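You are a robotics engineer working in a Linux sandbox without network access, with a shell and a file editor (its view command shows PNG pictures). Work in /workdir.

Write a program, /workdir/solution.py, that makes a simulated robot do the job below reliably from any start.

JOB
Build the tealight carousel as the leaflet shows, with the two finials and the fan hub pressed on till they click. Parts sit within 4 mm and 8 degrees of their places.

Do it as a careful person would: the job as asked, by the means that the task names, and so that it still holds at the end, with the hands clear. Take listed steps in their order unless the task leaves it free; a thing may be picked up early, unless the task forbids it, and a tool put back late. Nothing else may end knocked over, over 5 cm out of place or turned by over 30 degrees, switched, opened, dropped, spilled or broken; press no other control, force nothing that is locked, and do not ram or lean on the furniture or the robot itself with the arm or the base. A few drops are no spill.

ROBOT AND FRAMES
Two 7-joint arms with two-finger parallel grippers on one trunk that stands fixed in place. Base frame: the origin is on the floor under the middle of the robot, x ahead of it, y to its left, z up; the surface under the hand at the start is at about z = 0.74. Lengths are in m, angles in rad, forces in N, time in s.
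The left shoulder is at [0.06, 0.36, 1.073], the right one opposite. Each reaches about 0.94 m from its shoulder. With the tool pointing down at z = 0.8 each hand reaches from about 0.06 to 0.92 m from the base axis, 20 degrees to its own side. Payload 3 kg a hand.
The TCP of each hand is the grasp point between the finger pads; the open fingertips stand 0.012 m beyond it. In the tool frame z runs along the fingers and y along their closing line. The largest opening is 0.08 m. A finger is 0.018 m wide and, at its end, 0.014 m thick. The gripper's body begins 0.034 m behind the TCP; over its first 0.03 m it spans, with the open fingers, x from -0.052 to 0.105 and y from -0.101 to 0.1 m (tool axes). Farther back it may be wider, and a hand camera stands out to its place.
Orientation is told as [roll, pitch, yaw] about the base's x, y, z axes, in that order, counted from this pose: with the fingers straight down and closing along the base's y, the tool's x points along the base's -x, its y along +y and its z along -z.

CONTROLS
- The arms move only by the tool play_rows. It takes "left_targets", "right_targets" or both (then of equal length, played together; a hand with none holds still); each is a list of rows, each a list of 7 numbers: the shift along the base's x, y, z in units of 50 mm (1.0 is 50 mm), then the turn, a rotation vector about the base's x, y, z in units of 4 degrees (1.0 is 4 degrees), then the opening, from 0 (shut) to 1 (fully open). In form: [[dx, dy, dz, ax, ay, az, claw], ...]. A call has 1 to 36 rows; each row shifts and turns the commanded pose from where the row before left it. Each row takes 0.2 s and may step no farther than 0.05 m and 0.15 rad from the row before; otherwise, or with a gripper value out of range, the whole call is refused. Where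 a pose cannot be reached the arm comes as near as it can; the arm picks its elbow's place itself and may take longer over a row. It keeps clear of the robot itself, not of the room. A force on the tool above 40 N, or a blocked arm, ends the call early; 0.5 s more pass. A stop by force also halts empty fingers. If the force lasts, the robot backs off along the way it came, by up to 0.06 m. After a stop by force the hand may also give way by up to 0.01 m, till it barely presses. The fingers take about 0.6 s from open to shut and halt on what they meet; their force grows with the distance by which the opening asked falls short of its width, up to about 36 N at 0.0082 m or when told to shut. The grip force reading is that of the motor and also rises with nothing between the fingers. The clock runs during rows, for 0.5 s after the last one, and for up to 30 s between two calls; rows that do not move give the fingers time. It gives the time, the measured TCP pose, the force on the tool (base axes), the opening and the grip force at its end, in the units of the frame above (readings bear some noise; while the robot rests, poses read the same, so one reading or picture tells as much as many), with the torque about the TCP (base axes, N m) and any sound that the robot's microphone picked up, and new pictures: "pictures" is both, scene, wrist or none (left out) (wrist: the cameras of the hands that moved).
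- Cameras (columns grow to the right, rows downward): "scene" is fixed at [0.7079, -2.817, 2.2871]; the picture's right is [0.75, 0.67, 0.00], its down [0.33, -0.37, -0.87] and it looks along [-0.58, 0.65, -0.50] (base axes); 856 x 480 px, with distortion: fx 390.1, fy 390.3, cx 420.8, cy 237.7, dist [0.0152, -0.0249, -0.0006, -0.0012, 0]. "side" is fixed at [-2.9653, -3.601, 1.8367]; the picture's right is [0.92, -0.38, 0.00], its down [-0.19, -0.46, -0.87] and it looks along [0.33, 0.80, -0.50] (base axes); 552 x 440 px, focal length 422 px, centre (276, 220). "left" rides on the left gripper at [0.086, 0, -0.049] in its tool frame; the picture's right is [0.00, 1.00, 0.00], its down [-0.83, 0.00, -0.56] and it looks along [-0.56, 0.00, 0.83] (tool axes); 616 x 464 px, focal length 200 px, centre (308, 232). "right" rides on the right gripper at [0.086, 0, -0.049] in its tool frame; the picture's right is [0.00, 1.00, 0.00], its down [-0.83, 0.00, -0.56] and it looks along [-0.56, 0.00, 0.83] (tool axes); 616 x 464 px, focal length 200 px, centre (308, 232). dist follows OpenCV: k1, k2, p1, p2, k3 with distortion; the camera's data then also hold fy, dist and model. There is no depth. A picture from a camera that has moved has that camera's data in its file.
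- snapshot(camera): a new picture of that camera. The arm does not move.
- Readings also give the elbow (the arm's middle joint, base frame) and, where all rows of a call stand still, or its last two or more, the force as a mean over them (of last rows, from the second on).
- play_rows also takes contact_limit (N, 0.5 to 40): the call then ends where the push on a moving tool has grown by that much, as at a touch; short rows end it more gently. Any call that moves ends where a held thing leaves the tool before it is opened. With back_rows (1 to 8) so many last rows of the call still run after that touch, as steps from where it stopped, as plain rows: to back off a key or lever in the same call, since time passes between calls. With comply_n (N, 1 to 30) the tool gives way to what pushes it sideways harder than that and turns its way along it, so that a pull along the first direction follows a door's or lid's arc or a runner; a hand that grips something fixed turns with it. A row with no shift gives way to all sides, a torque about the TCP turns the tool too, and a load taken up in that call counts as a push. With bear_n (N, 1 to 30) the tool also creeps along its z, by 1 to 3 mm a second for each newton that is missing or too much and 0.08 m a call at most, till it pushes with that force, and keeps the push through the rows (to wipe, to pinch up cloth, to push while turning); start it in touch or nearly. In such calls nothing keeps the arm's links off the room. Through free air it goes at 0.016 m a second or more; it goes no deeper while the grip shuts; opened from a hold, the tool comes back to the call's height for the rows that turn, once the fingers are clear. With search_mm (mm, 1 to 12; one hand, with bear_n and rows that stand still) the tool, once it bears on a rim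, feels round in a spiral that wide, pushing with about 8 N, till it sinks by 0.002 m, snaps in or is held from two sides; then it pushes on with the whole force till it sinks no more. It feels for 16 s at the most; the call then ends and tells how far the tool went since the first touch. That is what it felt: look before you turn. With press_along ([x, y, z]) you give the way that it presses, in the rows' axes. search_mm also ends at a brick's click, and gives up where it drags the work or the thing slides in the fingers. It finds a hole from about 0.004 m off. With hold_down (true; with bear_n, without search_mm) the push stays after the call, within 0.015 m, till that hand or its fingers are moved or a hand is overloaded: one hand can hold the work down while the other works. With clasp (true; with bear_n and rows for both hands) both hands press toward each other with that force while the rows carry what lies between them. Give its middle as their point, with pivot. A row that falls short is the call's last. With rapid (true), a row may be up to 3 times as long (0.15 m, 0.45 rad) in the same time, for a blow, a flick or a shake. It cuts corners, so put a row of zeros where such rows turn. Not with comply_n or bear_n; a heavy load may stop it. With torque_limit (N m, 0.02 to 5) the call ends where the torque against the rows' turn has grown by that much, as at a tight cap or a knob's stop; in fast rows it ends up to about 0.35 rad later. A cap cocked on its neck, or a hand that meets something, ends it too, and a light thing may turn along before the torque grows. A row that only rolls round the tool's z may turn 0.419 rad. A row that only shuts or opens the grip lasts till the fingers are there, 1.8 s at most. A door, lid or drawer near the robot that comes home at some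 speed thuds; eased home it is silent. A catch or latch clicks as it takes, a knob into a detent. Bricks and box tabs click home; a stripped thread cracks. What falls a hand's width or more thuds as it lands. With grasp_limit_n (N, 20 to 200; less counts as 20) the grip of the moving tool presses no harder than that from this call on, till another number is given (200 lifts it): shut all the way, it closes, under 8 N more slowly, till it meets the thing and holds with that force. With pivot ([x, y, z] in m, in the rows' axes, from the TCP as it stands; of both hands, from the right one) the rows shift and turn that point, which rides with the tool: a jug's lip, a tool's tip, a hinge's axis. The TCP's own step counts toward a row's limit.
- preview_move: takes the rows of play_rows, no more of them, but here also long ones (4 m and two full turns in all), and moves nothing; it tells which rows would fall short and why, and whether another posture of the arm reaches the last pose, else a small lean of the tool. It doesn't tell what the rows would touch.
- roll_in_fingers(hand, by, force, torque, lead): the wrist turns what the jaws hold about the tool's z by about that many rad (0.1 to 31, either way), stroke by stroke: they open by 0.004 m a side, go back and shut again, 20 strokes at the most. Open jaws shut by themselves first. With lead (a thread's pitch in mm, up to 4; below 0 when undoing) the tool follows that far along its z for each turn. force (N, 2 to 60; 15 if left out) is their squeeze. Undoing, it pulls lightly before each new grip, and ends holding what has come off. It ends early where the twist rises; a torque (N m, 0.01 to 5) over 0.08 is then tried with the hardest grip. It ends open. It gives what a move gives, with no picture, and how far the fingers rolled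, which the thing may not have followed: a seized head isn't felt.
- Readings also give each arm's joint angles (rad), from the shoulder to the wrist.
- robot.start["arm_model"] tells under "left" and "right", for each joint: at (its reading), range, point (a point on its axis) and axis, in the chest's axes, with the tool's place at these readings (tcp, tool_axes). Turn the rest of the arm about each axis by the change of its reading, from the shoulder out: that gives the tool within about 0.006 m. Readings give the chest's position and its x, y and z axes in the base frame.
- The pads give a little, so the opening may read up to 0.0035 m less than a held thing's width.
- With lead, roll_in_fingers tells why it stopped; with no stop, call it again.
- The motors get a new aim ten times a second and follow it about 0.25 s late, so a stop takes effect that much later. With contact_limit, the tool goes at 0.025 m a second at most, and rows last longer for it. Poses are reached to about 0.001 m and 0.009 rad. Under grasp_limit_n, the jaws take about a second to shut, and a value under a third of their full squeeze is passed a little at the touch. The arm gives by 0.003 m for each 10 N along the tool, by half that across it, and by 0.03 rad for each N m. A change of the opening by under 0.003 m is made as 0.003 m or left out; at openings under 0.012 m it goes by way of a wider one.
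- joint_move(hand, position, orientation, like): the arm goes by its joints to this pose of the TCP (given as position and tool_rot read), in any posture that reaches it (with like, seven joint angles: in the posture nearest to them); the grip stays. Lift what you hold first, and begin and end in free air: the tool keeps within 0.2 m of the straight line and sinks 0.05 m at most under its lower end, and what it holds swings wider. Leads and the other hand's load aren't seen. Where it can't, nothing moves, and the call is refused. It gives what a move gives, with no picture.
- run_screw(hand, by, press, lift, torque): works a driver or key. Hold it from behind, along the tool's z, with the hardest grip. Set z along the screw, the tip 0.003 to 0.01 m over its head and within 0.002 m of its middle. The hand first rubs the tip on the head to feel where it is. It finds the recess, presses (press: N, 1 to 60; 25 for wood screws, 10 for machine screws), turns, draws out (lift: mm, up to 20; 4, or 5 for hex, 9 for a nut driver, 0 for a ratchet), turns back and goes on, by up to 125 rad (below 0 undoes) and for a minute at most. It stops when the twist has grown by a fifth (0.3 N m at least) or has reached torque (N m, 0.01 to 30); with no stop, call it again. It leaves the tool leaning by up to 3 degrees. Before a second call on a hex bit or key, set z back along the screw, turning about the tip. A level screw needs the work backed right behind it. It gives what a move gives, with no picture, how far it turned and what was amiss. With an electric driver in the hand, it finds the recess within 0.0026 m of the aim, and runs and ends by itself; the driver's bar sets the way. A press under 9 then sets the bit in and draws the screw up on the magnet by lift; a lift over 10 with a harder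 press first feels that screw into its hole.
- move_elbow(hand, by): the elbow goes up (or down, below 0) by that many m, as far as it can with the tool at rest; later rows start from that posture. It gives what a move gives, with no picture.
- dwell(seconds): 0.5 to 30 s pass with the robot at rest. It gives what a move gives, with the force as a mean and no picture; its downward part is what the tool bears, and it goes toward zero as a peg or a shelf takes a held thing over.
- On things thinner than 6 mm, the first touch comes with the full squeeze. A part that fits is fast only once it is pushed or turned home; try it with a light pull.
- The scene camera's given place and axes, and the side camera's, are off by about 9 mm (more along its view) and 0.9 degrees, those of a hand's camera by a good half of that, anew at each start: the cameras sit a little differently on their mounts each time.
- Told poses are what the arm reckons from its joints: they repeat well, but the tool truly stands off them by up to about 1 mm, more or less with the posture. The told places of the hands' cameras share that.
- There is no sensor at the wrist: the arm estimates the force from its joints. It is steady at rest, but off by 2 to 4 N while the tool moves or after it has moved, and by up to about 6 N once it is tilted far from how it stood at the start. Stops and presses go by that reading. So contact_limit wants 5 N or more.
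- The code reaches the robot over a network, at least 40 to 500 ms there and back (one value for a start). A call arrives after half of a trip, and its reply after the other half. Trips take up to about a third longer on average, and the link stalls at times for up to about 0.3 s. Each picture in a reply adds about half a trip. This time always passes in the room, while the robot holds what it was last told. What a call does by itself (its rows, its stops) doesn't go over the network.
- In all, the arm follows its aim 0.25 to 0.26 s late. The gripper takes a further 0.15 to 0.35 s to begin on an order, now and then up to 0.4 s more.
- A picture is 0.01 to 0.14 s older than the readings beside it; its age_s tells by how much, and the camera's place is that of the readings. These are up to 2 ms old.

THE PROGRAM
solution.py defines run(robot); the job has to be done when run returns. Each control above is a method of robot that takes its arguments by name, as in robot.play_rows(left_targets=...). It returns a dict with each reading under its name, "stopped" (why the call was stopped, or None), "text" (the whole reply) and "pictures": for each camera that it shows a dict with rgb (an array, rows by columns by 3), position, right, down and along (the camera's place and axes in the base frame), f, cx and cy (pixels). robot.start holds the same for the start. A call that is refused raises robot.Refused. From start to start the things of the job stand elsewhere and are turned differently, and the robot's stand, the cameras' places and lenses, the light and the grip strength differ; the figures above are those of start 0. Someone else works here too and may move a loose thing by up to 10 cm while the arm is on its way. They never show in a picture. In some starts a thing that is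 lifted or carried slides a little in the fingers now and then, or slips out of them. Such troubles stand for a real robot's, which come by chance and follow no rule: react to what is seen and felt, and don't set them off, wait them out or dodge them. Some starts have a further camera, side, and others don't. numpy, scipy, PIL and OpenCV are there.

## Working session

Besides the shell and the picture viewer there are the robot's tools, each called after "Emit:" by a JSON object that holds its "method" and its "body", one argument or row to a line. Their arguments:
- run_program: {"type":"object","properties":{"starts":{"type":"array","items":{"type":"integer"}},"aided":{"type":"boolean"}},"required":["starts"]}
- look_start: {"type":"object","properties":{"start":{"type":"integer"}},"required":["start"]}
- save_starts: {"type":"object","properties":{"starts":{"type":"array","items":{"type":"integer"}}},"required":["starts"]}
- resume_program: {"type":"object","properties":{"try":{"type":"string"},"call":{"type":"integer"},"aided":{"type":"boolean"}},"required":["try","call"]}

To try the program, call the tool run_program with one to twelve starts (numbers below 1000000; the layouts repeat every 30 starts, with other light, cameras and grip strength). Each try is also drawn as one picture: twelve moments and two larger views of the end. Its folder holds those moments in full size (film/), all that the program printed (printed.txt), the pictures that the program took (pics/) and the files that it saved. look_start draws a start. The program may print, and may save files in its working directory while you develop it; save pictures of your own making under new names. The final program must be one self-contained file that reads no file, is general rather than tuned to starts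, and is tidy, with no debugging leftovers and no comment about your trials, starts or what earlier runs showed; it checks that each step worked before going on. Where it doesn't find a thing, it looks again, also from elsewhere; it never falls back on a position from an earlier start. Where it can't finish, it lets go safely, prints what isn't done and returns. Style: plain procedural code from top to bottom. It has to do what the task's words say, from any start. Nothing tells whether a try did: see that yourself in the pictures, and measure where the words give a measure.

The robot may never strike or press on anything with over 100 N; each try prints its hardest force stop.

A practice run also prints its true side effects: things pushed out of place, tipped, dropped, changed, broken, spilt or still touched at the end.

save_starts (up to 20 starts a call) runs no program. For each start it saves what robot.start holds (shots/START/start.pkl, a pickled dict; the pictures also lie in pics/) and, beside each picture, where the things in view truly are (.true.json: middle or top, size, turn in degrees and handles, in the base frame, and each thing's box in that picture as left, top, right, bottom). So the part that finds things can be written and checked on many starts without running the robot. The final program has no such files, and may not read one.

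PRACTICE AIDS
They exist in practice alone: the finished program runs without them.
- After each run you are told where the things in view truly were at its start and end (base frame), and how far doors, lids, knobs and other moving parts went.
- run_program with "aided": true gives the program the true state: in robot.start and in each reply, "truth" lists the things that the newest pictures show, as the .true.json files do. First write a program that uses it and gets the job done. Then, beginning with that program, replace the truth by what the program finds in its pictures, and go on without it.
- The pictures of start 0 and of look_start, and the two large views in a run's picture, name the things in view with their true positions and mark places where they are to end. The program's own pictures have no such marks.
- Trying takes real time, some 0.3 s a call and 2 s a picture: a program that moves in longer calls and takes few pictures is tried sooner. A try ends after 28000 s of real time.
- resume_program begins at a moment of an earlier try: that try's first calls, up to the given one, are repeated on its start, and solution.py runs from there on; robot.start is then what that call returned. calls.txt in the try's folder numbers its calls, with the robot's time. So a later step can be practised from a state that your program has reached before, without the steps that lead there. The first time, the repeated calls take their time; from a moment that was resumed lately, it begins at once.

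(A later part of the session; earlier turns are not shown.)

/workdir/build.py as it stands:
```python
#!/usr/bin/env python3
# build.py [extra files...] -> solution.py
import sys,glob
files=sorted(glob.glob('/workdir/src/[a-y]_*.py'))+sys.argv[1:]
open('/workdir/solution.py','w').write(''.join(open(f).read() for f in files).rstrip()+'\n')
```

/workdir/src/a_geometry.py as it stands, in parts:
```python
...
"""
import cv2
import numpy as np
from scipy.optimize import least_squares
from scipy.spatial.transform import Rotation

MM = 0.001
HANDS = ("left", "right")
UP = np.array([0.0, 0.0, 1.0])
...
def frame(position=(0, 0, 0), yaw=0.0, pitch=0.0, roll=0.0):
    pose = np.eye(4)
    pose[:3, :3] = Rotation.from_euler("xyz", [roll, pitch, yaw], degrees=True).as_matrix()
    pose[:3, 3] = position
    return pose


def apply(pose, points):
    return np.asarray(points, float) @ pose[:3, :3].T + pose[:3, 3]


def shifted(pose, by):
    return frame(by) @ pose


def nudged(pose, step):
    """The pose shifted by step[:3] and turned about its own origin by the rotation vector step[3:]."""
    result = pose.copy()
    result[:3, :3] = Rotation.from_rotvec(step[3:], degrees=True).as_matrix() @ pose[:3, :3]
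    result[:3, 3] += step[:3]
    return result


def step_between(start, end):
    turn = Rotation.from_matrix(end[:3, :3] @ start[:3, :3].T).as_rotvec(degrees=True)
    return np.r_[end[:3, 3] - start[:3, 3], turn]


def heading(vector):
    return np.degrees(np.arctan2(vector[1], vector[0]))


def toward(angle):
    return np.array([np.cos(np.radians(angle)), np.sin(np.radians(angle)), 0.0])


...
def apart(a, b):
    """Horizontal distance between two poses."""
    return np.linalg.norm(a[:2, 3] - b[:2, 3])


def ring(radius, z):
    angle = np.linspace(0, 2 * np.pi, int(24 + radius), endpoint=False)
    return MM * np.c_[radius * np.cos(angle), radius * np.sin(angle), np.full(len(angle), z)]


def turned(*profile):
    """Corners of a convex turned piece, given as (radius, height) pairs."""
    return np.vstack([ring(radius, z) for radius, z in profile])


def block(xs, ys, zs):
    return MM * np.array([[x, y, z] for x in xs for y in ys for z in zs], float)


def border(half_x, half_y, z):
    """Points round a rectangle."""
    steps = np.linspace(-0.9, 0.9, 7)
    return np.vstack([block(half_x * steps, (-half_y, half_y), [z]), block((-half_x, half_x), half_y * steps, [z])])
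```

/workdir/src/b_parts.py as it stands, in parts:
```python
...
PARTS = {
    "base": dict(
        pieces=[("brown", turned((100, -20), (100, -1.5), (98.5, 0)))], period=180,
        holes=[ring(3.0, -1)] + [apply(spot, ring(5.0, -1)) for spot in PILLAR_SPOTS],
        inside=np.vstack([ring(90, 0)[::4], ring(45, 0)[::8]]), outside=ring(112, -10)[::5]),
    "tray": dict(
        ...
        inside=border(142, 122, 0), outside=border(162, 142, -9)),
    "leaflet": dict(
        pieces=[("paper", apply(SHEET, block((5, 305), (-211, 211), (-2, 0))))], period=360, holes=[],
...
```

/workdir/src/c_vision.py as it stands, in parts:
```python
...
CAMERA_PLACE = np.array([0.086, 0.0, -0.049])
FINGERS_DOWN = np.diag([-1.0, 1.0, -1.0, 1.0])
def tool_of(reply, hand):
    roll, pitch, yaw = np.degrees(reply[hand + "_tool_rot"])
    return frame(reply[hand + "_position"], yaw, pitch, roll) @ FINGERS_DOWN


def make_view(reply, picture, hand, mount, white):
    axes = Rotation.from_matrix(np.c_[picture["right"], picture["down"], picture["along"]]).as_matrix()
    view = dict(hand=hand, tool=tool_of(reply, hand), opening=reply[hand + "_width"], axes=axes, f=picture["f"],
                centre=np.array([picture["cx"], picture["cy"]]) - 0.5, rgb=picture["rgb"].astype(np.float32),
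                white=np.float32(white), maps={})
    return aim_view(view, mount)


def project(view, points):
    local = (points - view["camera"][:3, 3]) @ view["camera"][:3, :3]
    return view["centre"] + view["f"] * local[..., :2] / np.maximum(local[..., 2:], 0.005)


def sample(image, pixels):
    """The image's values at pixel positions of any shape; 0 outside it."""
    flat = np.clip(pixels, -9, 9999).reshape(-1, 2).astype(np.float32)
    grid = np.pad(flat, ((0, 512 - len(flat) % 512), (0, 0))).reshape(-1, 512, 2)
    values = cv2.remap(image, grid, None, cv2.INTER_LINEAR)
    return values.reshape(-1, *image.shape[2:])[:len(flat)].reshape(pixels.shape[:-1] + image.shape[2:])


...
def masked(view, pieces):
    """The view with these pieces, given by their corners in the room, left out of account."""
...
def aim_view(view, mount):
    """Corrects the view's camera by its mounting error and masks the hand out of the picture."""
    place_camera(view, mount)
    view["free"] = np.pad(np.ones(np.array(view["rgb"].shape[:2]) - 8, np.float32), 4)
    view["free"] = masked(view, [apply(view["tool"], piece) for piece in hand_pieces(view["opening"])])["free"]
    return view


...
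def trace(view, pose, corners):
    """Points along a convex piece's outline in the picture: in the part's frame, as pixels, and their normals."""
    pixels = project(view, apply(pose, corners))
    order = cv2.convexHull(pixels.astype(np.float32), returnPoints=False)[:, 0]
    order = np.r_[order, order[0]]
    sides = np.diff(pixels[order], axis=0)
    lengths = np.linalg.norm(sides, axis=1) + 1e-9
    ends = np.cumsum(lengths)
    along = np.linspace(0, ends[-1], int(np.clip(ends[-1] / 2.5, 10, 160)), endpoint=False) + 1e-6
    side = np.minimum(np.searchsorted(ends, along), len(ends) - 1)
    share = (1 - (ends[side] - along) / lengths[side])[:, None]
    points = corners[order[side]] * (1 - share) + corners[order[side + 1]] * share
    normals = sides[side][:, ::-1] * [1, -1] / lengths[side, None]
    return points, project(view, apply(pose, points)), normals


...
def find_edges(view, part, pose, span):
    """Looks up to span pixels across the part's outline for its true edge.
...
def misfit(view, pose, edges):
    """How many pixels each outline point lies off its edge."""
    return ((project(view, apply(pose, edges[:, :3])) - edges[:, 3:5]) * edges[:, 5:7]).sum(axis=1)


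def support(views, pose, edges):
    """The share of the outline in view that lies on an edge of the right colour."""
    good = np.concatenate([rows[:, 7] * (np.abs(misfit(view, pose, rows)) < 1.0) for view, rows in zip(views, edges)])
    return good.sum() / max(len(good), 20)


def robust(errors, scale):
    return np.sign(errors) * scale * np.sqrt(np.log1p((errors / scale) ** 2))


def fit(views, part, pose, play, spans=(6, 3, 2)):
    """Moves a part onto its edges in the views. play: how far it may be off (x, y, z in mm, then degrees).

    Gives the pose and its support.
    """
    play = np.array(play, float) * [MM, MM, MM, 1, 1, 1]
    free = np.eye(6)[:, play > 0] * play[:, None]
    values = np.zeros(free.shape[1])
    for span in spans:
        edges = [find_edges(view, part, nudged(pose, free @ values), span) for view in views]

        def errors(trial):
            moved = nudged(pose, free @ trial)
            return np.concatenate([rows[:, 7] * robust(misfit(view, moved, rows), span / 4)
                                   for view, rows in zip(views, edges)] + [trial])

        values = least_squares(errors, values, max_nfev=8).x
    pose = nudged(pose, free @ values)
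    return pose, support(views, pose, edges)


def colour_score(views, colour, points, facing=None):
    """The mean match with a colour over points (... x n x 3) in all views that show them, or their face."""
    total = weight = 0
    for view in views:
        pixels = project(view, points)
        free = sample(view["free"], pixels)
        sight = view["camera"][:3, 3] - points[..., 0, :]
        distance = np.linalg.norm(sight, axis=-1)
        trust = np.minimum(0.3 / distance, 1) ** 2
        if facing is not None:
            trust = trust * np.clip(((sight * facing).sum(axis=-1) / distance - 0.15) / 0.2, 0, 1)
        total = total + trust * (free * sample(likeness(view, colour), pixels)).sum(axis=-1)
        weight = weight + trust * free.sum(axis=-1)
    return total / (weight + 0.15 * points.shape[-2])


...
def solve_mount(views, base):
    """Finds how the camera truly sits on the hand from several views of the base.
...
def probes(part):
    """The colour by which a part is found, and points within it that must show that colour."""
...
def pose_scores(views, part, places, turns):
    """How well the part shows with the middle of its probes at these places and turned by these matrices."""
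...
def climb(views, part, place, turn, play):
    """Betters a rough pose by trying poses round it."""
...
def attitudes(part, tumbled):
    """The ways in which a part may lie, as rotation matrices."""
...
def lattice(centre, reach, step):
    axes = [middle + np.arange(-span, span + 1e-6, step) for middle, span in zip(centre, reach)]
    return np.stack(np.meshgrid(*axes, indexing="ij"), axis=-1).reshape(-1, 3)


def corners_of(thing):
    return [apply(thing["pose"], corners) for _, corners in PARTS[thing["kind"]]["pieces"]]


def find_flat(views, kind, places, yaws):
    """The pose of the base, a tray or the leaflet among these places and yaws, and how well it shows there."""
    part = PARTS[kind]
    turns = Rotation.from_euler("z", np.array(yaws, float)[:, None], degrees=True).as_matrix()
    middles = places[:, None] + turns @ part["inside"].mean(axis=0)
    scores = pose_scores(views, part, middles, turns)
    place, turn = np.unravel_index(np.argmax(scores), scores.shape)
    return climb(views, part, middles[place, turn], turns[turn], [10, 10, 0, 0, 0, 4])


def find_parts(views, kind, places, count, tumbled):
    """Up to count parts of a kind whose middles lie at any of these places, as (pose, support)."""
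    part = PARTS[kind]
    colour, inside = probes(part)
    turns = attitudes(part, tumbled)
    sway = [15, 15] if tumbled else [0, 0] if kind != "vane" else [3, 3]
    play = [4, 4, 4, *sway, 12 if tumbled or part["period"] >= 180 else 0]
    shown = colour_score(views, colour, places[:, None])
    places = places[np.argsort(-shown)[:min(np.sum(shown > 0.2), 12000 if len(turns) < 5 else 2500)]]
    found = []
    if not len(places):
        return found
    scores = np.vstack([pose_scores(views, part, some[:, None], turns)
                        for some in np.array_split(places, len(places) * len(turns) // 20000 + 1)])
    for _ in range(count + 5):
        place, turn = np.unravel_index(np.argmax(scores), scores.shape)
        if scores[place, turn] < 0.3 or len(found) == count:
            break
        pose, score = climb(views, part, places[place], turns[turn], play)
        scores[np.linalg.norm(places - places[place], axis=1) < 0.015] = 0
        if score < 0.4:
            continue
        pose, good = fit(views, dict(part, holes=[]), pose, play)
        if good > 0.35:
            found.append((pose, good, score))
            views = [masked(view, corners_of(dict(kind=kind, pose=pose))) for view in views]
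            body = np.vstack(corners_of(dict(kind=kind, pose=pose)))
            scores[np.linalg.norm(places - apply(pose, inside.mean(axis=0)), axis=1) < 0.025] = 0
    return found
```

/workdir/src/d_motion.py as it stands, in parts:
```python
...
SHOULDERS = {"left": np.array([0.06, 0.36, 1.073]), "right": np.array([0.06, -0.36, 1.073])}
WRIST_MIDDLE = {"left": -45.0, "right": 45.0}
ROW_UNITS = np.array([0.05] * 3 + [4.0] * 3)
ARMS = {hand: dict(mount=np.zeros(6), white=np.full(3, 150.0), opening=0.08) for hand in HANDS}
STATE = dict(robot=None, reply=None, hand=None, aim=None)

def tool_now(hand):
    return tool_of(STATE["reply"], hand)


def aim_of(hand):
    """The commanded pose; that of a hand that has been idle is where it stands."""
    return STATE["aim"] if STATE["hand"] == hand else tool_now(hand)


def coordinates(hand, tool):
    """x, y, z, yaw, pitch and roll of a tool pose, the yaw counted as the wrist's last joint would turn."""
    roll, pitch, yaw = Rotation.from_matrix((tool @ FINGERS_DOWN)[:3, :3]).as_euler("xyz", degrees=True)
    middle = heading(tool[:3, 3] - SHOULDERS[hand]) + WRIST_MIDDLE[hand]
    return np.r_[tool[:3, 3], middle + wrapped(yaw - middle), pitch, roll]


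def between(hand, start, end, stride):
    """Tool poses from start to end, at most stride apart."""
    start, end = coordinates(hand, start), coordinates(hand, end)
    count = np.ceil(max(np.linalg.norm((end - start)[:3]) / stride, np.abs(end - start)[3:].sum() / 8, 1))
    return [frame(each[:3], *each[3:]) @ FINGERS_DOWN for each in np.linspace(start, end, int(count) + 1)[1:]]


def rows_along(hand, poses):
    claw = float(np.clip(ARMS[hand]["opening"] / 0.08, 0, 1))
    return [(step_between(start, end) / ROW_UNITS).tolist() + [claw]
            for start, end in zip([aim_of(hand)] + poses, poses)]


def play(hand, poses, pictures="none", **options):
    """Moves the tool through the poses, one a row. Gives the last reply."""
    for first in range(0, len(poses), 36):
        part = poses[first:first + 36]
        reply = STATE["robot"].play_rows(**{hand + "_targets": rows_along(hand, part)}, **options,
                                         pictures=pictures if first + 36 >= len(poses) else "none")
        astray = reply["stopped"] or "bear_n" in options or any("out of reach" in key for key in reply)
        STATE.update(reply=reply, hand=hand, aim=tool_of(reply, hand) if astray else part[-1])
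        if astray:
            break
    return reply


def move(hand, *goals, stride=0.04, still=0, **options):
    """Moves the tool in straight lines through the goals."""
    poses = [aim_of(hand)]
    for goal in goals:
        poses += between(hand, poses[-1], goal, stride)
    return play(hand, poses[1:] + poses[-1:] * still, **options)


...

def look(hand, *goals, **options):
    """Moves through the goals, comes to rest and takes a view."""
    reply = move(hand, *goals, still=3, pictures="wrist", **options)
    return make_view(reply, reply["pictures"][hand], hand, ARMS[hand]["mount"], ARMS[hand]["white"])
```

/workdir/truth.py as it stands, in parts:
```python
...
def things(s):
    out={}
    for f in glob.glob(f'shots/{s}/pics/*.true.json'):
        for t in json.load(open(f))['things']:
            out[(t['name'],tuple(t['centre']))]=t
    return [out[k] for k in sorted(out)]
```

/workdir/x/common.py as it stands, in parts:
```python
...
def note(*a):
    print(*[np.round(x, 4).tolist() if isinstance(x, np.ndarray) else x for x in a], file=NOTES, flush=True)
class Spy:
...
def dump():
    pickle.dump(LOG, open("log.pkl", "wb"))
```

```bash
cd /workdir
python3 - <<'EOF'
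s=open('src/a_geometry.py').read()
s=s.replace('''import cv2
import numpy as np
from scipy.optimize import least_squares
''','''from functools import lru_cache

import cv2
import numpy as np
from numpy.linalg import inv, norm
from scipy.optimize import least_squares
from scipy.spatial import ConvexHull
''').replace('np.linalg.norm','norm')
s=s.replace('''def shifted(pose, by):
    return frame(by) @ pose
''','''def shifted(pose, by):
    result = pose.copy()
    result[:3, 3] += by
    return result


def raised(pose, by):
    return shifted(pose, by * UP)
''')
open('src/a_geometry.py','w').write(s)

s=open('src/b_parts.py').read()
s=s.replace('"peg"','None')
s=s.replace('''    "leaflet": dict(''','''    "rack": dict(
        pieces=[("grey", block((-150, 150), (-130, 130), (-18, 0))), (None, block((-140, 140), (1, 17), (0, 16)))],
        period=360, holes=[], inside=border(142, 122, 0), outside=border(162, 142, -9)),
    "leaflet": dict(''')
open('src/b_parts.py','w').write(s)

s=open('src/c_vision.py').read().replace('np.linalg.norm','norm')
a=s.index('def fit(');b=s.index('def colour_score')
s=s[:a]+'''def fit(views, part, pose, play, spans=(6, 3, 2), pivot=None):
    """Moves a part onto its edges in the views. Gives its pose and its support.

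    play tells how far it may be off along (mm) and about (degrees) the axes of pivot, by default those of the room.
    """
    play = np.array(play, float) * [MM, MM, MM, 1, 1, 1]
    free = np.eye(6)[:, play > 0] * play[:, None]
    values = np.zeros(free.shape[1])
    pivot = frame(pose[:3, 3]) if pivot is None else pivot
    offset = inv(pivot) @ pose

    def moved(trial):
        return pivot @ nudged(np.eye(4), free @ trial) @ offset

    def errors(trial):
        now = moved(trial)
        return np.concatenate([rows[:, 7] * robust(misfit(view, now, rows), span / 4)
                               for view, rows in zip(views, edges)] + [trial])

    for span in spans:
        edges = [find_edges(view, part, moved(values), span) for view in views]
        values = least_squares(errors, values, max_nfev=8).x
    return moved(values), support(views, moved(values), edges)


'''+s[b:]
a=s.index('def find_parts')
s=s[:a]+'''def find_parts(views, kind, places, count, tumbled):
    """Up to count things of a kind whose middles lie at any of these places."""
    part = PARTS[kind]
    colour, inside = probes(part)
    turns = attitudes(part, tumbled)
    sway = 15 if tumbled else 3 if kind == "vane" else 0
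    play = [4, 4, 4, sway, sway, 12 if tumbled or part["period"] >= 180 else 0]
    shown = colour_score(views, colour, places[:, None])
    places = places[np.argsort(-shown)[:np.clip(np.sum(shown > 0.2), 1, 12000 if len(turns) < 5 else 2500)]]
    scores = np.vstack([pose_scores(views, part, some[:, None], turns)
                        for some in np.array_split(places, len(places) * len(turns) // 20000 + 1)])
    found = []
    for _ in range(count + 6):
        place, turn = np.unravel_index(np.argmax(scores), scores.shape)
        if scores[place, turn] < 0.3 or len(found) == count:
            break
        scores[norm(places - places[place], axis=1) < 0.015] = 0
        pose, score = climb(views, part, places[place], turns[turn], play)
        if score < 0.35:
            continue
        pose, good = fit(views, dict(part, holes=[]), pose, play, spans=(7, 5, 4, 3, 2))
        if good > 0.35:
            found.append(dict(kind=kind, pose=pose, host=None, good=good, score=score))
            views = [masked(view, corners_of(found[-1])) for view in views]
            scores[norm(places - middle_of(found[-1]), axis=1) < 0.025] = 0
    return found


'''
s=s.replace('''def find_flat(''','''def middle_of(thing):
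    return apply(thing["pose"], probes(PARTS[thing["kind"]])[1].mean(axis=0))


def find_flat(''')
open('src/c_vision.py','w').write(s)

s=open('src/d_motion.py').read().replace('np.linalg.norm','norm')
s=s.replace('''        astray = reply["stopped"] or "bear_n" in options or any("out of reach" in key for key in reply)
        STATE.update(reply=reply, hand=hand, aim=tool_of(reply, hand) if astray else part[-1])
        if astray:
            break
    return reply
''','''        aim, tool = part[-1], tool_of(reply, hand)
        if reply["stopped"]:
            line = np.vstack([np.linspace(start[:3, 3], end[:3, 3], 20)
                              for start, end in zip([aim_of(hand)] + part, part)])
            nearest = np.argmin(norm(line - tool[:3, 3], axis=1))
            aim = shifted(part[nearest // 20], line[nearest] - part[nearest // 20][:3, 3])
        if "bear_n" in options or norm(aim[:3, 3] - tool[:3, 3]) > 0.004:
            aim = tool
        STATE.update(reply=reply, hand=hand, aim=aim)
        if reply["stopped"]:
            break
    return reply
''')
a=s.index('def look(')
s=s[:a]+'''def steer(hand, goal, **options):
    """Moves slowly to the goal and takes out what the joints' friction leaves over. Tells if it got there."""
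    if move(hand, goal, stride=0.004, still=1, **options)["stopped"]:
        return False
    for _ in range(4):
        error = step_between(tool_now(hand), goal)
        if norm(error[:2]) < 0.25 * MM and abs(error[2]) < 0.5 * MM and norm(error[3:]) < 0.25:
            break
        play(hand, [nudged(aim_of(hand), 0.8 * np.clip(error, -0.04 * ROW_UNITS * [1, 1, 1, 8, 8, 8],
                                                       0.04 * ROW_UNITS * [1, 1, 1, 8, 8, 8]))] * 2)
    return norm(error[:3]) < 1.5 * MM


def view_here(hand):
    """Lets the hand come to rest and takes a view."""
    reply = play(hand, [aim_of(hand)] * 2, pictures="wrist")
    return make_view(reply, reply["pictures"][hand], hand, ARMS[hand]["mount"], ARMS[hand]["white"])


'''
s=s.replace('STATE = dict(robot=None, reply=None, hand=None, aim=None)','STATE = dict(robot=None, reply=None, hand=None, aim=None, table=0.74, things=[])')
s=s.replace('opening=0.08) for hand','opening=0.08, held=None) for hand')
open('src/d_motion.py','w').write(s)
EOF
cat > src/e_room.py <<'EOF'
# ---------------------------------------------------------------- keeping clear

FAR = 0.03
FOLDED, STRETCHED = 0.19, 0.71
PARKED = {hand: frame([0.33, side * 0.55, 1.05]) @ FINGERS_DOWN for hand, side in zip(HANDS, (1, -1))}
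PALM = [block((-23, 23), (-102, 102), (-33, -50)), block((-33, 33), (-102, 102), (-50, -100)),
        block((-53, 0), (-17, 17), (-39, -76)), block((68, 106), (-15, 15), (-33, -70)),
        np.vstack([block((70, 90), (-7, 7), [-60]), block((20, 45), (-7, 7), [-115])]),
        turned((46, -100), (60, -170), (60, -280))]
FINGER = [block((-9.5, 9.5), (0, 14), (12.7, -5)),
          np.vstack([block((-10, 10), (2, 15), [-5]), block((-11, 11), (6, 27), (-18, -36))])]


def solid(pieces):
    """Convex pieces as their face planes and as points along their edges, for measuring gaps."""
    hulls = [ConvexHull(corners) for corners in pieces]
    points = np.vstack(pieces + [
        np.linspace(hull.points[hull.simplices], hull.points[np.roll(hull.simplices, 1, axis=1)], 40).reshape(-1, 3)
        for hull in hulls])
    points = points[np.unique(np.round(points / 0.004), axis=0, return_index=True)[1]]
    return dict(points=points, low=points.min(axis=0) - FAR, high=points.max(axis=0) + FAR,
                radius=norm(points, axis=1).max(), planes=[np.unique(hull.equations.round(6), axis=0) for hull in hulls])


@lru_cache(maxsize=None)
def solid_of(kind):
    return solid(PALM if kind == "palm" else [corners for _, corners in PARTS[kind]["pieces"]])


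@lru_cache(maxsize=None)
def fingers(opening):
    return solid([(corners + [0, opening / 2, 0]) * [1, side, 1] for corners in FINGER for side in (1, -1)])


def distance_to(shape, points):
    points = points[((points > shape["low"]) & (points < shape["high"])).all(axis=1)]
    if not len(points):
        return FAR
    return min((points @ planes[:, :3].T + planes[:, 3]).max(axis=1).min() for planes in shape["planes"])


def gap(shape, pose, things):
    """The least distance, up to FAR, from a solid at a pose to the table and the things."""
    least = min(FAR, apply(pose, shape["points"])[:, 2].min() - STATE["table"])
    for thing in things:
        other = solid_of(thing["kind"])
        relative = inv(thing["pose"]) @ pose
        if norm(relative[:3, 3]) < shape["radius"] + other["radius"] + FAR:
            least = min(least, distance_to(other, apply(relative, shape["points"])),
                        distance_to(shape, apply(inv(relative), other["points"])))
    return least


def others(*things):
    return [each for each in STATE["things"] if not any(each is thing for thing in things)]


def hand_gap(hand, tool):
    """The least distance from the hand and what it holds to anything else."""
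    held = ARMS[hand]["held"]
    shapes = [(solid_of("palm"), tool), (fingers(held["width"] if held else round(ARMS[hand]["opening"], 3)), tool)]
    if held:
        shapes.append((solid_of(held["kind"]), tool @ held["hold"]))
    return min(gap(shape, pose, others(held)) for shape, pose in shapes)


def stretch(hand, tool):
    """The distance from the shoulder to the wrist."""
    arm = tool[:3, 3] - 0.207 * tool[:3, 2] - SHOULDERS[hand]
    along = arm @ tool[:3, 2]
    return np.hypot(along, norm(arm - along * tool[:3, 2]) - 0.088)


def twist(hand, tool):
    """How far the wrist's last joint is from the middle of its range."""
    return abs(coordinates(hand, tool)[3] - heading(tool[:3, 3] - SHOULDERS[hand]) - WRIST_MIDDLE[hand])


def within_reach(hand, tool):
    """The pose shifted level, if need be, till the arm is neither stretched nor folded to its end."""
    outward = toward(heading(tool[:3, 3] - 0.207 * tool[:3, 2] - SHOULDERS[hand]))
    for _ in range(6):
        length = stretch(hand, tool)
        tool = shifted(tool, outward * (np.clip(length, FOLDED, STRETCHED) - length))
    return tool


def way(hand, start, goal, height):
    """Tool poses that lead up to a height, across and down to the goal."""
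    up, over = (raised(pose, max(height - pose[2, 3], 0)) for pose in (start, goal))
    poses = between(hand, start, up, 0.02) + [up] + between(hand, up, over, 0.035) + [over]
    return [within_reach(hand, pose) for pose in poses + between(hand, over, goal, 0.02)[:-1]] + [goal]


def feasible(hand, poses):
    """Asks the robot whether the arm can follow these poses."""
    some = [poses[k] for k in np.unique(np.linspace(0, len(poses) - 1, 30).round().astype(int))]
    try:
        reply = STATE["robot"].preview_move(**{hand + "_targets": rows_along(hand, some)})
    except STATE["robot"].Refused:
        return False
    return not any("fall short" in key for key in reply)


def lowest_way(hand, goal):
    """The lowest way to the goal that keeps clear of everything."""
    start = aim_of(hand)
    for height in np.arange(max(start[2, 3], goal[2, 3]), 1.17, 0.015):
        across = between(hand, *(raised(pose, height - pose[2, 3]) for pose in (start, goal)), 0.02)
        if all(hand_gap(hand, within_reach(hand, pose)) > 0.014 for pose in across):
            return way(hand, start, goal, height)
    return way(hand, start, goal, 1.17)


def travel(hand, goal):
    """Takes the hand to the goal, with the other one out of its way. Tells if it got there."""
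    other = HANDS[1 - HANDS.index(hand)]
    if apart(tool_now(other), PARKED[other]) > 0.05:
        play(other, lowest_way(other, PARKED[other]))
    reply = play(hand, lowest_way(hand, goal))
    return not reply["stopped"] and norm(step_between(tool_now(hand), goal)[:3]) < 0.005


def look_from(hand, tool):
    """A view from this tool pose, or from as near above it as is safe; no view where the arm can't get there."""
    for lift in np.arange(0, 0.2, 0.01):
        goal = within_reach(hand, raised(tool, lift))
        if hand_gap(hand, goal) > 0.018:
            if twist(hand, goal) < 160 and feasible(hand, lowest_way(hand, goal)) and travel(hand, goal):
                return [view_here(hand)]
            break
    return []


def camera_at(place, yaw, lean=0.0, roll=0.0):
    """The tool pose that has the hand's camera at this place."""
    return frame(place, yaw, -lean, roll) @ FINGERS_DOWN @ frame(-CAMERA_PLACE)


EOF
cat > src/f_survey.py <<'EOF'
# ---------------------------------------------------------------- finding the kit

# How many there are of each part and how high its middle stands over the table in the tray (mm).
KIT = {"hub": (1, 33), "finial": (2, 25), "tree": (3, 38), "turntable": (1, 27), "pillar": (2, 75), "beam": (1, 30),
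       "vane": (6, 36), "tealight": (4, 25)}
LOOK_ALIKE = [{"base", "beam"}, {"turntable", "pillar", "vane"}]
# Views for calibrating: yaw from the arm's bearing, lean, roll, and the camera's distance and height from the base.
BASE_VIEWS = [(0, 0, 0, 0.10, 0.27), (-80, 0, 0, 0.06, 0.20), (0, 0, 20, 0.06, 0.20), (80, 0, 0, 0.06, 0.20),
              (0, 25, 0, 0.14, 0.16), (0, -20, 0, 0.0, 0.22)]
# Views of each side of the table: the camera's place from the base's middle, yaw and lean.
SIDE_VIEWS = {
    "left": [((-0.30, 0.20, 0.15), 0, -20), ((-0.08, 0.04, 0.18), 70, 0), ((-0.03, 0.22, 0.20), 0, 0),
             ((0.06, 0.40, 0.20), -90, 0), ((0.23, 0.22, 0.21), -165, 0)],
    "right": [((-0.18, -0.25, 0.22), 0, 0), ((-0.05, -0.52, 0.22), 60, 0), ((0.0, -0.28, 0.24), -45, 0)],
}


def known(kind):
    return [thing for thing in STATE["things"] if thing["kind"] == kind]


def white_of(pixels):
    """The colour of the lighter half of the grey among these pixels."""
    grey = pixels[np.ptp(np.log(pixels + 5), axis=1) < 0.25]
    return np.median(grey[grey.sum(axis=1) >= np.median(grey.sum(axis=1))], axis=0)


def balance(hand, views, points):
    """Sets the hand's white from the grey that its views show at these points."""
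    pixels = [project(view, points) for view in views]
    ARMS[hand]["white"] = white_of(np.vstack(
        [sample(view["rgb"], each)[sample(view["free"], each) > 0.99] for view, each in zip(views, pixels)]))
    for view in views:
        view.update(white=np.float32(ARMS[hand]["white"]), maps={})


def find_base():
    """Finds the base and the leaflet roughly, at first from where the hands stand."""
    table = lattice([0.58, 0, STATE["table"]], [0.26, 0.4, 0], 0.01)
    for attempt in range(3):
        views = []
        for hand, side in zip(HANDS, (1, -1)):
            if attempt:
                move(hand, frame([0.25 + 0.15 * attempt, side * 0.2, 1.1], -side * 15) @ FINGERS_DOWN)
            views.append(view_here(hand))
            balance(hand, views[-1:], table)
        base, score = find_flat(views, "base", table + 0.02 * UP, [90])
        behind = lattice(base[:3, 3] + [0.18, 0, -0.02], [0.09, 0.16, 0], 0.01)
        leaflet, shown = find_flat(views, "leaflet", behind, range(-9, 10, 3))
        if score > 0.35 and shown > 0.15:
            STATE["things"] += [dict(kind="base", pose=base, host=None), dict(kind="leaflet", pose=leaflet, host=None)]
            return True
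    return False


def calibrate(hand):
    """Finds the hand camera's white and its true place on the hand by looking at the base. Gives the views."""
    base = known("base")[0]
    views = []
    for extra in (0.0, 0.03):
        bearing = heading(base["pose"][:3, 3] - SHOULDERS[hand])
        for turn, lean, roll, back, height in BASE_VIEWS:
            place = base["pose"][:3, 3] - (back + extra) * toward(bearing + turn) + (height + extra) * UP
            place[2] = max(place[2], STATE["table"] + 0.235) if turn or roll else place[2]
            views += look_from(hand, camera_at(place, bearing + turn, lean, roll))
        if len(views) < 4:
            continue
        balance(hand, views, apply(base["pose"], ring(120, -20)))
        start = find_flat(views[:1], "base", lattice(base["pose"][:3, 3], [0.12, 0.12, 0], 0.008), [90])[0]
        ARMS[hand]["mount"], pose, good = solve_mount(views, start)
        if good > 0.5:
            base["pose"], STATE["table"] = pose, pose[2, 3] - 0.02
            return [aim_view(view, ARMS[hand]["mount"]) for view in views]
    return []


def seek(views, kind, centre, reach, tumbled):
    """Looks in the views for those of a kind that are missing, and notes the ones that it finds."""
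    count, height = KIT[kind]
    alike = {"leaflet", kind}.union(*(group for group in LOOK_ALIKE if kind in group))
    hidden = [corners for thing in STATE["things"] if thing["kind"] in alike for corners in corners_of(thing)]
    places = lattice([*centre[:2], STATE["table"] + (25 if tumbled else height) * MM], [*reach, 0.02], 0.004)
    if views and len(known(kind)) < count:
        STATE["things"] += find_parts([masked(view, hidden) for view in views], kind, places,
                                      count - len(known(kind)), tumbled or kind == "tealight")


def survey(hand, views):
    """Finds the tray on the hand's side and the parts on and round it."""
    base, leaflet = known("base")[0]["pose"], known("leaflet")[0]
    behind = lattice(base[:3, 3] + [0.18, 0, -0.02], [0.09, 0.16, 0], 0.01)
    STATE["views"] = STATE.get("views", []) + views
    rough = find_flat(STATE["views"], "leaflet", behind, range(-9, 10, 3))[0]
    leaflet["pose"] = fit(STATE["views"], PARTS["leaflet"], rough, [8, 8, 0, 0, 0, 3])[0]
    for place, yaw, lean in SIDE_VIEWS[hand]:
        views = views + look_from(hand, camera_at(base[:3, 3] + place, yaw, lean))
    side = 1 if hand == "left" else -1
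    for kind in KIT:
        if (kind in ("beam", "vane", "tealight")) == (hand == "left"):
            seek(views, kind, base[:3, 3] + [0, side * 0.3, 0], [0.3, 0.28], False)
    kind = "rack" if hand == "left" else "tray"
    bare = [masked(view, [corners for thing in STATE["things"] for corners in corners_of(thing)]) for view in views]
    places = lattice(base[:3, 3] + [-0.03, side * 0.28, -0.002], [0.12, 0.1, 0], 0.01)
    rough = find_flat(bare, kind, places, range(-15, 16, 3))[0]
    pose, good = fit(bare, PARTS[kind], rough, [8, 8, 0, 0, 0, 3], spans=(20, 14, 7, 3, 2))
    STATE["things"].append(dict(kind=kind, pose=pose, host=None, good=good))
    return views


EOF
cat > x/e3.py <<'EOF'
def run(robot):
    STATE.update(robot=Spy(robot), reply=robot.start)
    try:
        ok = find_base()
        note("base", ok, [t["pose"][:3, 3] for t in STATE["things"]])
        for hand in ("right", "left"):
            views = calibrate(hand)
            note("cal", hand, len(views), ARMS[hand]["mount"], ARMS[hand]["white"], known("base")[0]["pose"][:3, 3])
            n = len(views)
            views = survey(hand, views)
            note("survey", len(views) - n)
        print({k: len(known(k)) for k in KIT if len(known(k)) != KIT[k][0]})
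        pickle.dump((STATE["things"], ARMS), open("things.pkl", "wb"))
    finally: dump()
EOF
./build.py x/common.py x/e3.py; python3 -c "import ast;ast.parse(open('solution.py').read())"
```

```text
(no output)
```

Emit:
{"method": "run_program", "body": {
  "starts": [0,5,10,1]
}}

```text
start 0: the program ran to its end; ended at 124 s after 64 calls; force stops 0; side effects: none; picture: runs/010_start0/film.png
truly, at the start (base frame, m): carousel base middle [0.631, -0.041, 0.75], turned -84.0 degrees; carousel turntable middle [0.72, -0.365, 0.817], turned -90.0 degrees; green wooden tree middle [0.598, -0.479, 0.768], turned 2.0 degrees; green wooden tree middle [0.603, -0.353, 0.778], turned -90.0 degrees; green wooden tree middle [0.603, -0.406, 0.778], turned -90.0 degrees; turned pillar middle [0.75, -0.207, 0.808], turned -90.0 degrees; turned pillar middle [0.75, -0.263, 0.808], turned -90.0 degrees; cross beam middle [0.645, 0.204, 0.772], turned 1.0 degrees; fan vane middle [0.523, 0.297, 0.775], turned 91.0 degrees; fan vane middle [0.571, 0.298, 0.775], turned 91.0 degrees; fan vane middle [0.619, 0.299, 0.775], turned 91.0 degrees; fan vane middle [0.667, 0.3, 0.775], turned 91.0 degrees; fan vane middle [0.715, 0.301, 0.775], turned 91.0 degrees; fan vane middle [0.763, 0.302, 0.775], turned 91.0 degrees; cream tealight middle [0.521, 0.137, 0.766], turned -14.0 degrees; cream tealight middle [0.583, 0.136, 0.766], turned 160.0 degrees
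truly, at the end (base frame, m): carousel base middle [0.631, -0.041, 0.75], turned -84.0 degrees; carousel turntable middle [0.72, -0.365, 0.817], turned -90.0 degrees; green wooden tree middle [0.598, -0.479, 0.768], turned 2.0 degrees; green wooden tree middle [0.603, -0.353, 0.778], turned -90.0 degrees; green wooden tree middle [0.603, -0.406, 0.778], turned -90.0 degrees; turned pillar middle [0.75, -0.207, 0.808], turned -90.0 degrees; turned pillar middle [0.75, -0.263, 0.808], turned -90.0 degrees; cross beam middle [0.645, 0.204, 0.772], turned 1.0 degrees; fan vane middle [0.523, 0.297, 0.775], turned 91.0 degrees; fan vane middle [0.571, 0.298, 0.775], turned 91.0 degrees; fan vane middle [0.619, 0.299, 0.775], turned 91.0 degrees; fan vane middle [0.667, 0.3, 0.775], turned 91.0 degrees; fan vane middle [0.715, 0.301, 0.775], turned 91.0 degrees; fan vane middle [0.763, 0.302, 0.775], turned 91.0 degrees; cream tealight middle [0.521, 0.137, 0.766], turned -14.0 degrees; cream tealight middle [0.583, 0.136, 0.766], turned 160.0 degrees
{}

start 5: the program ran to its end; ended at 110 s after 64 calls; force stops 0; side effects: none; picture: runs/010_start5/film.png
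truly, at the start (base frame, m): carousel base middle [0.527, 0.151, 0.75], turned -85.0 degrees; carousel turntable middle [0.579, -0.17, 0.817], turned -91.0 degrees; green wooden tree middle [0.464, -0.103, 0.778], turned -91.0 degrees; green wooden tree middle [0.548, -0.275, 0.768], turned -88.0 degrees; green wooden tree middle [0.461, -0.209, 0.778], turned -91.0 degrees; turned pillar middle [0.612, -0.013, 0.808], turned -91.0 degrees; turned pillar middle [0.611, -0.069, 0.808], turned -91.0 degrees; cross beam middle [0.488, 0.383, 0.772], turned 0.0 degrees; fan vane middle [0.368, 0.479, 0.775], turned 90.0 degrees; fan vane middle [0.416, 0.479, 0.775], turned 90.0 degrees; fan vane middle [0.464, 0.479, 0.775], turned 90.0 degrees; fan vane middle [0.512, 0.479, 0.775], turned 90.0 degrees; fan vane middle [0.56, 0.479, 0.775], turned 90.0 degrees; fan vane middle [0.608, 0.479, 0.775], turned 90.0 degrees; cream tealight middle [0.32, 0.326, 0.759], turned -88.0 degrees; cream tealight middle [0.453, 0.322, 0.766], turned -90.0 degrees
truly, at the end (base frame, m): carousel base middle [0.527, 0.151, 0.75], turned -85.0 degrees; carousel turntable middle [0.579, -0.17, 0.817], turned -91.0 degrees; green wooden tree middle [0.464, -0.103, 0.778], turned -91.0 degrees; green wooden tree middle [0.548, -0.275, 0.768], turned -88.0 degrees; green wooden tree middle [0.461, -0.209, 0.778], turned -91.0 degrees; turned pillar middle [0.612, -0.013, 0.808], turned -91.0 degrees; turned pillar middle [0.611, -0.069, 0.808], turned -91.0 degrees; cross beam middle [0.488, 0.383, 0.772], turned 0.0 degrees; fan vane middle [0.368, 0.479, 0.775], turned 90.0 degrees; fan vane middle [0.416, 0.479, 0.775], turned 90.0 degrees; fan vane middle [0.464, 0.479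, 0.775], turned 90.0 degrees; fan vane middle [0.512, 0.479, 0.775], turned 90.0 degrees; fan vane middle [0.56, 0.479, 0.775], turned 90.0 degrees; fan vane middle [0.608, 0.479, 0.775], turned 90.0 degrees; cream tealight middle [0.32, 0.326, 0.759], turned -88.0 degrees; cream tealight middle [0.453, 0.322, 0.766], turned -90.0 degrees
{'tealight': 3}

start 10: the program ran to its end; ended at 125 s after 64 calls; force stops 0; side effects: none; picture: runs/010_start10/film.png
truly, at the start (base frame, m): carousel base middle [0.428, 0.109, 0.75], turned -81.0 degrees; carousel turntable middle [0.52, -0.215, 0.817], turned -90.0 degrees; green wooden tree middle [0.339, -0.319, 0.768], turned 128.0 degrees; green wooden tree middle [0.403, -0.203, 0.778], turned -90.0 degrees; green wooden tree middle [0.403, -0.256, 0.778], turned -90.0 degrees; turned pillar middle [0.55, -0.057, 0.808], turned -90.0 degrees; turned pillar middle [0.55, -0.113, 0.808], turned -90.0 degrees; cross beam middle [0.437, 0.335, 0.772], turned 0.0 degrees; fan vane middle [0.316, 0.43, 0.775], turned 90.0 degrees; fan vane middle [0.364, 0.43, 0.775], turned 90.0 degrees; fan vane middle [0.412, 0.431, 0.775], turned 90.0 degrees; fan vane middle [0.46, 0.431, 0.775], turned 90.0 degrees; fan vane middle [0.508, 0.431, 0.775], turned 90.0 degrees; fan vane middle [0.556, 0.431, 0.775], turned 90.0 degrees; cream tealight middle [0.269, 0.342, 0.759], turned 93.0 degrees; cream tealight middle [0.402, 0.274, 0.766], turned -90.0 degrees
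truly, at the end (base frame, m): carousel base middle [0.428, 0.109, 0.75], turned -81.0 degrees; carousel turntable middle [0.52, -0.215, 0.817], turned -90.0 degrees; green wooden tree middle [0.339, -0.319, 0.768], turned 128.0 degrees; green wooden tree middle [0.403, -0.203, 0.778], turned -90.0 degrees; green wooden tree middle [0.403, -0.256, 0.778], turned -90.0 degrees; turned pillar middle [0.55, -0.057, 0.808], turned -90.0 degrees; turned pillar middle [0.55, -0.113, 0.808], turned -90.0 degrees; cross beam middle [0.437, 0.335, 0.772], turned 0.0 degrees; fan vane middle [0.316, 0.43, 0.775], turned 90.0 degrees; fan vane middle [0.364, 0.43, 0.775], turned 90.0 degrees; fan vane middle [0.412, 0.431, 0.775], turned 90.0 degrees; fan vane middle [0.46, 0.431, 0.775], turned 90.0 degrees; fan vane middle [0.508, 0.431, 0.775], turned 90.0 degrees; fan vane middle [0.556, 0.431, 0.775], turned 90.0 degrees; cream tealight middle [0.269, 0.342, 0.759], turned 93.0 degrees; cream tealight middle [0.402, 0.274, 0.766], turned -90.0 degrees
{'tealight': 3}

start 1: the program ran to its end; ended at 123 s after 64 calls; force stops 0; side effects: none; picture: runs/010_start1/film.png
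truly, at the start (base frame, m): carousel base middle [0.694, 0.152, 0.75], turned -89.0 degrees; carousel turntable middle [0.72, -0.165, 0.817], turned -90.0 degrees; green wooden tree middle [0.603, -0.1, 0.778], turned -90.0 degrees; green wooden tree middle [0.603, -0.153, 0.778], turned -90.0 degrees; green wooden tree middle [0.553, -0.267, 0.768], turned -49.0 degrees; turned pillar middle [0.75, -0.007, 0.808], turned -90.0 degrees; turned pillar middle [0.75, -0.063, 0.808], turned -90.0 degrees; cross beam middle [0.638, 0.383, 0.772], turned 0.0 degrees; fan vane middle [0.518, 0.479, 0.775], turned 90.0 degrees; fan vane middle [0.566, 0.479, 0.775], turned 90.0 degrees; fan vane middle [0.614, 0.479, 0.775], turned 90.0 degrees; fan vane middle [0.662, 0.479, 0.775], turned 90.0 degrees; fan vane middle [0.71, 0.479, 0.775], turned 90.0 degrees; fan vane middle [0.758, 0.479, 0.775], turned 90.0 degrees; cream tealight middle [0.495, 0.353, 0.766], turned -175.0 degrees; cream tealight middle [0.607, 0.275, 0.759], turned 0.0 degrees
truly, at the end (base frame, m): carousel base middle [0.694, 0.152, 0.75], turned -89.0 degrees; carousel turntable middle [0.72, -0.165, 0.817], turned -90.0 degrees; green wooden tree middle [0.603, -0.1, 0.778], turned -90.0 degrees; green wooden tree middle [0.603, -0.153, 0.778], turned -90.0 degrees; green wooden tree middle [0.553, -0.267, 0.768], turned -49.0 degrees; turned pillar middle [0.75, -0.007, 0.808], turned -90.0 degrees; turned pillar middle [0.75, -0.063, 0.808], turned -90.0 degrees; cross beam middle [0.638, 0.383, 0.772], turned 0.0 degrees; fan vane middle [0.518, 0.479, 0.775], turned 90.0 degrees; fan vane middle [0.566, 0.479, 0.775], turned 90.0 degrees; fan vane middle [0.614, 0.479, 0.775],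 turned 90.0 degrees; fan vane middle [0.662, 0.479, 0.775], turned 90.0 degrees; fan vane middle [0.71, 0.479, 0.775], turned 90.0 degrees; fan vane middle [0.758, 0.479, 0.775], turned 90.0 degrees; cream tealight middle [0.495, 0.353, 0.766], turned -175.0 degrees; cream tealight middle [0.607, 0.275, 0.759], turned 0.0 degrees
{}
```

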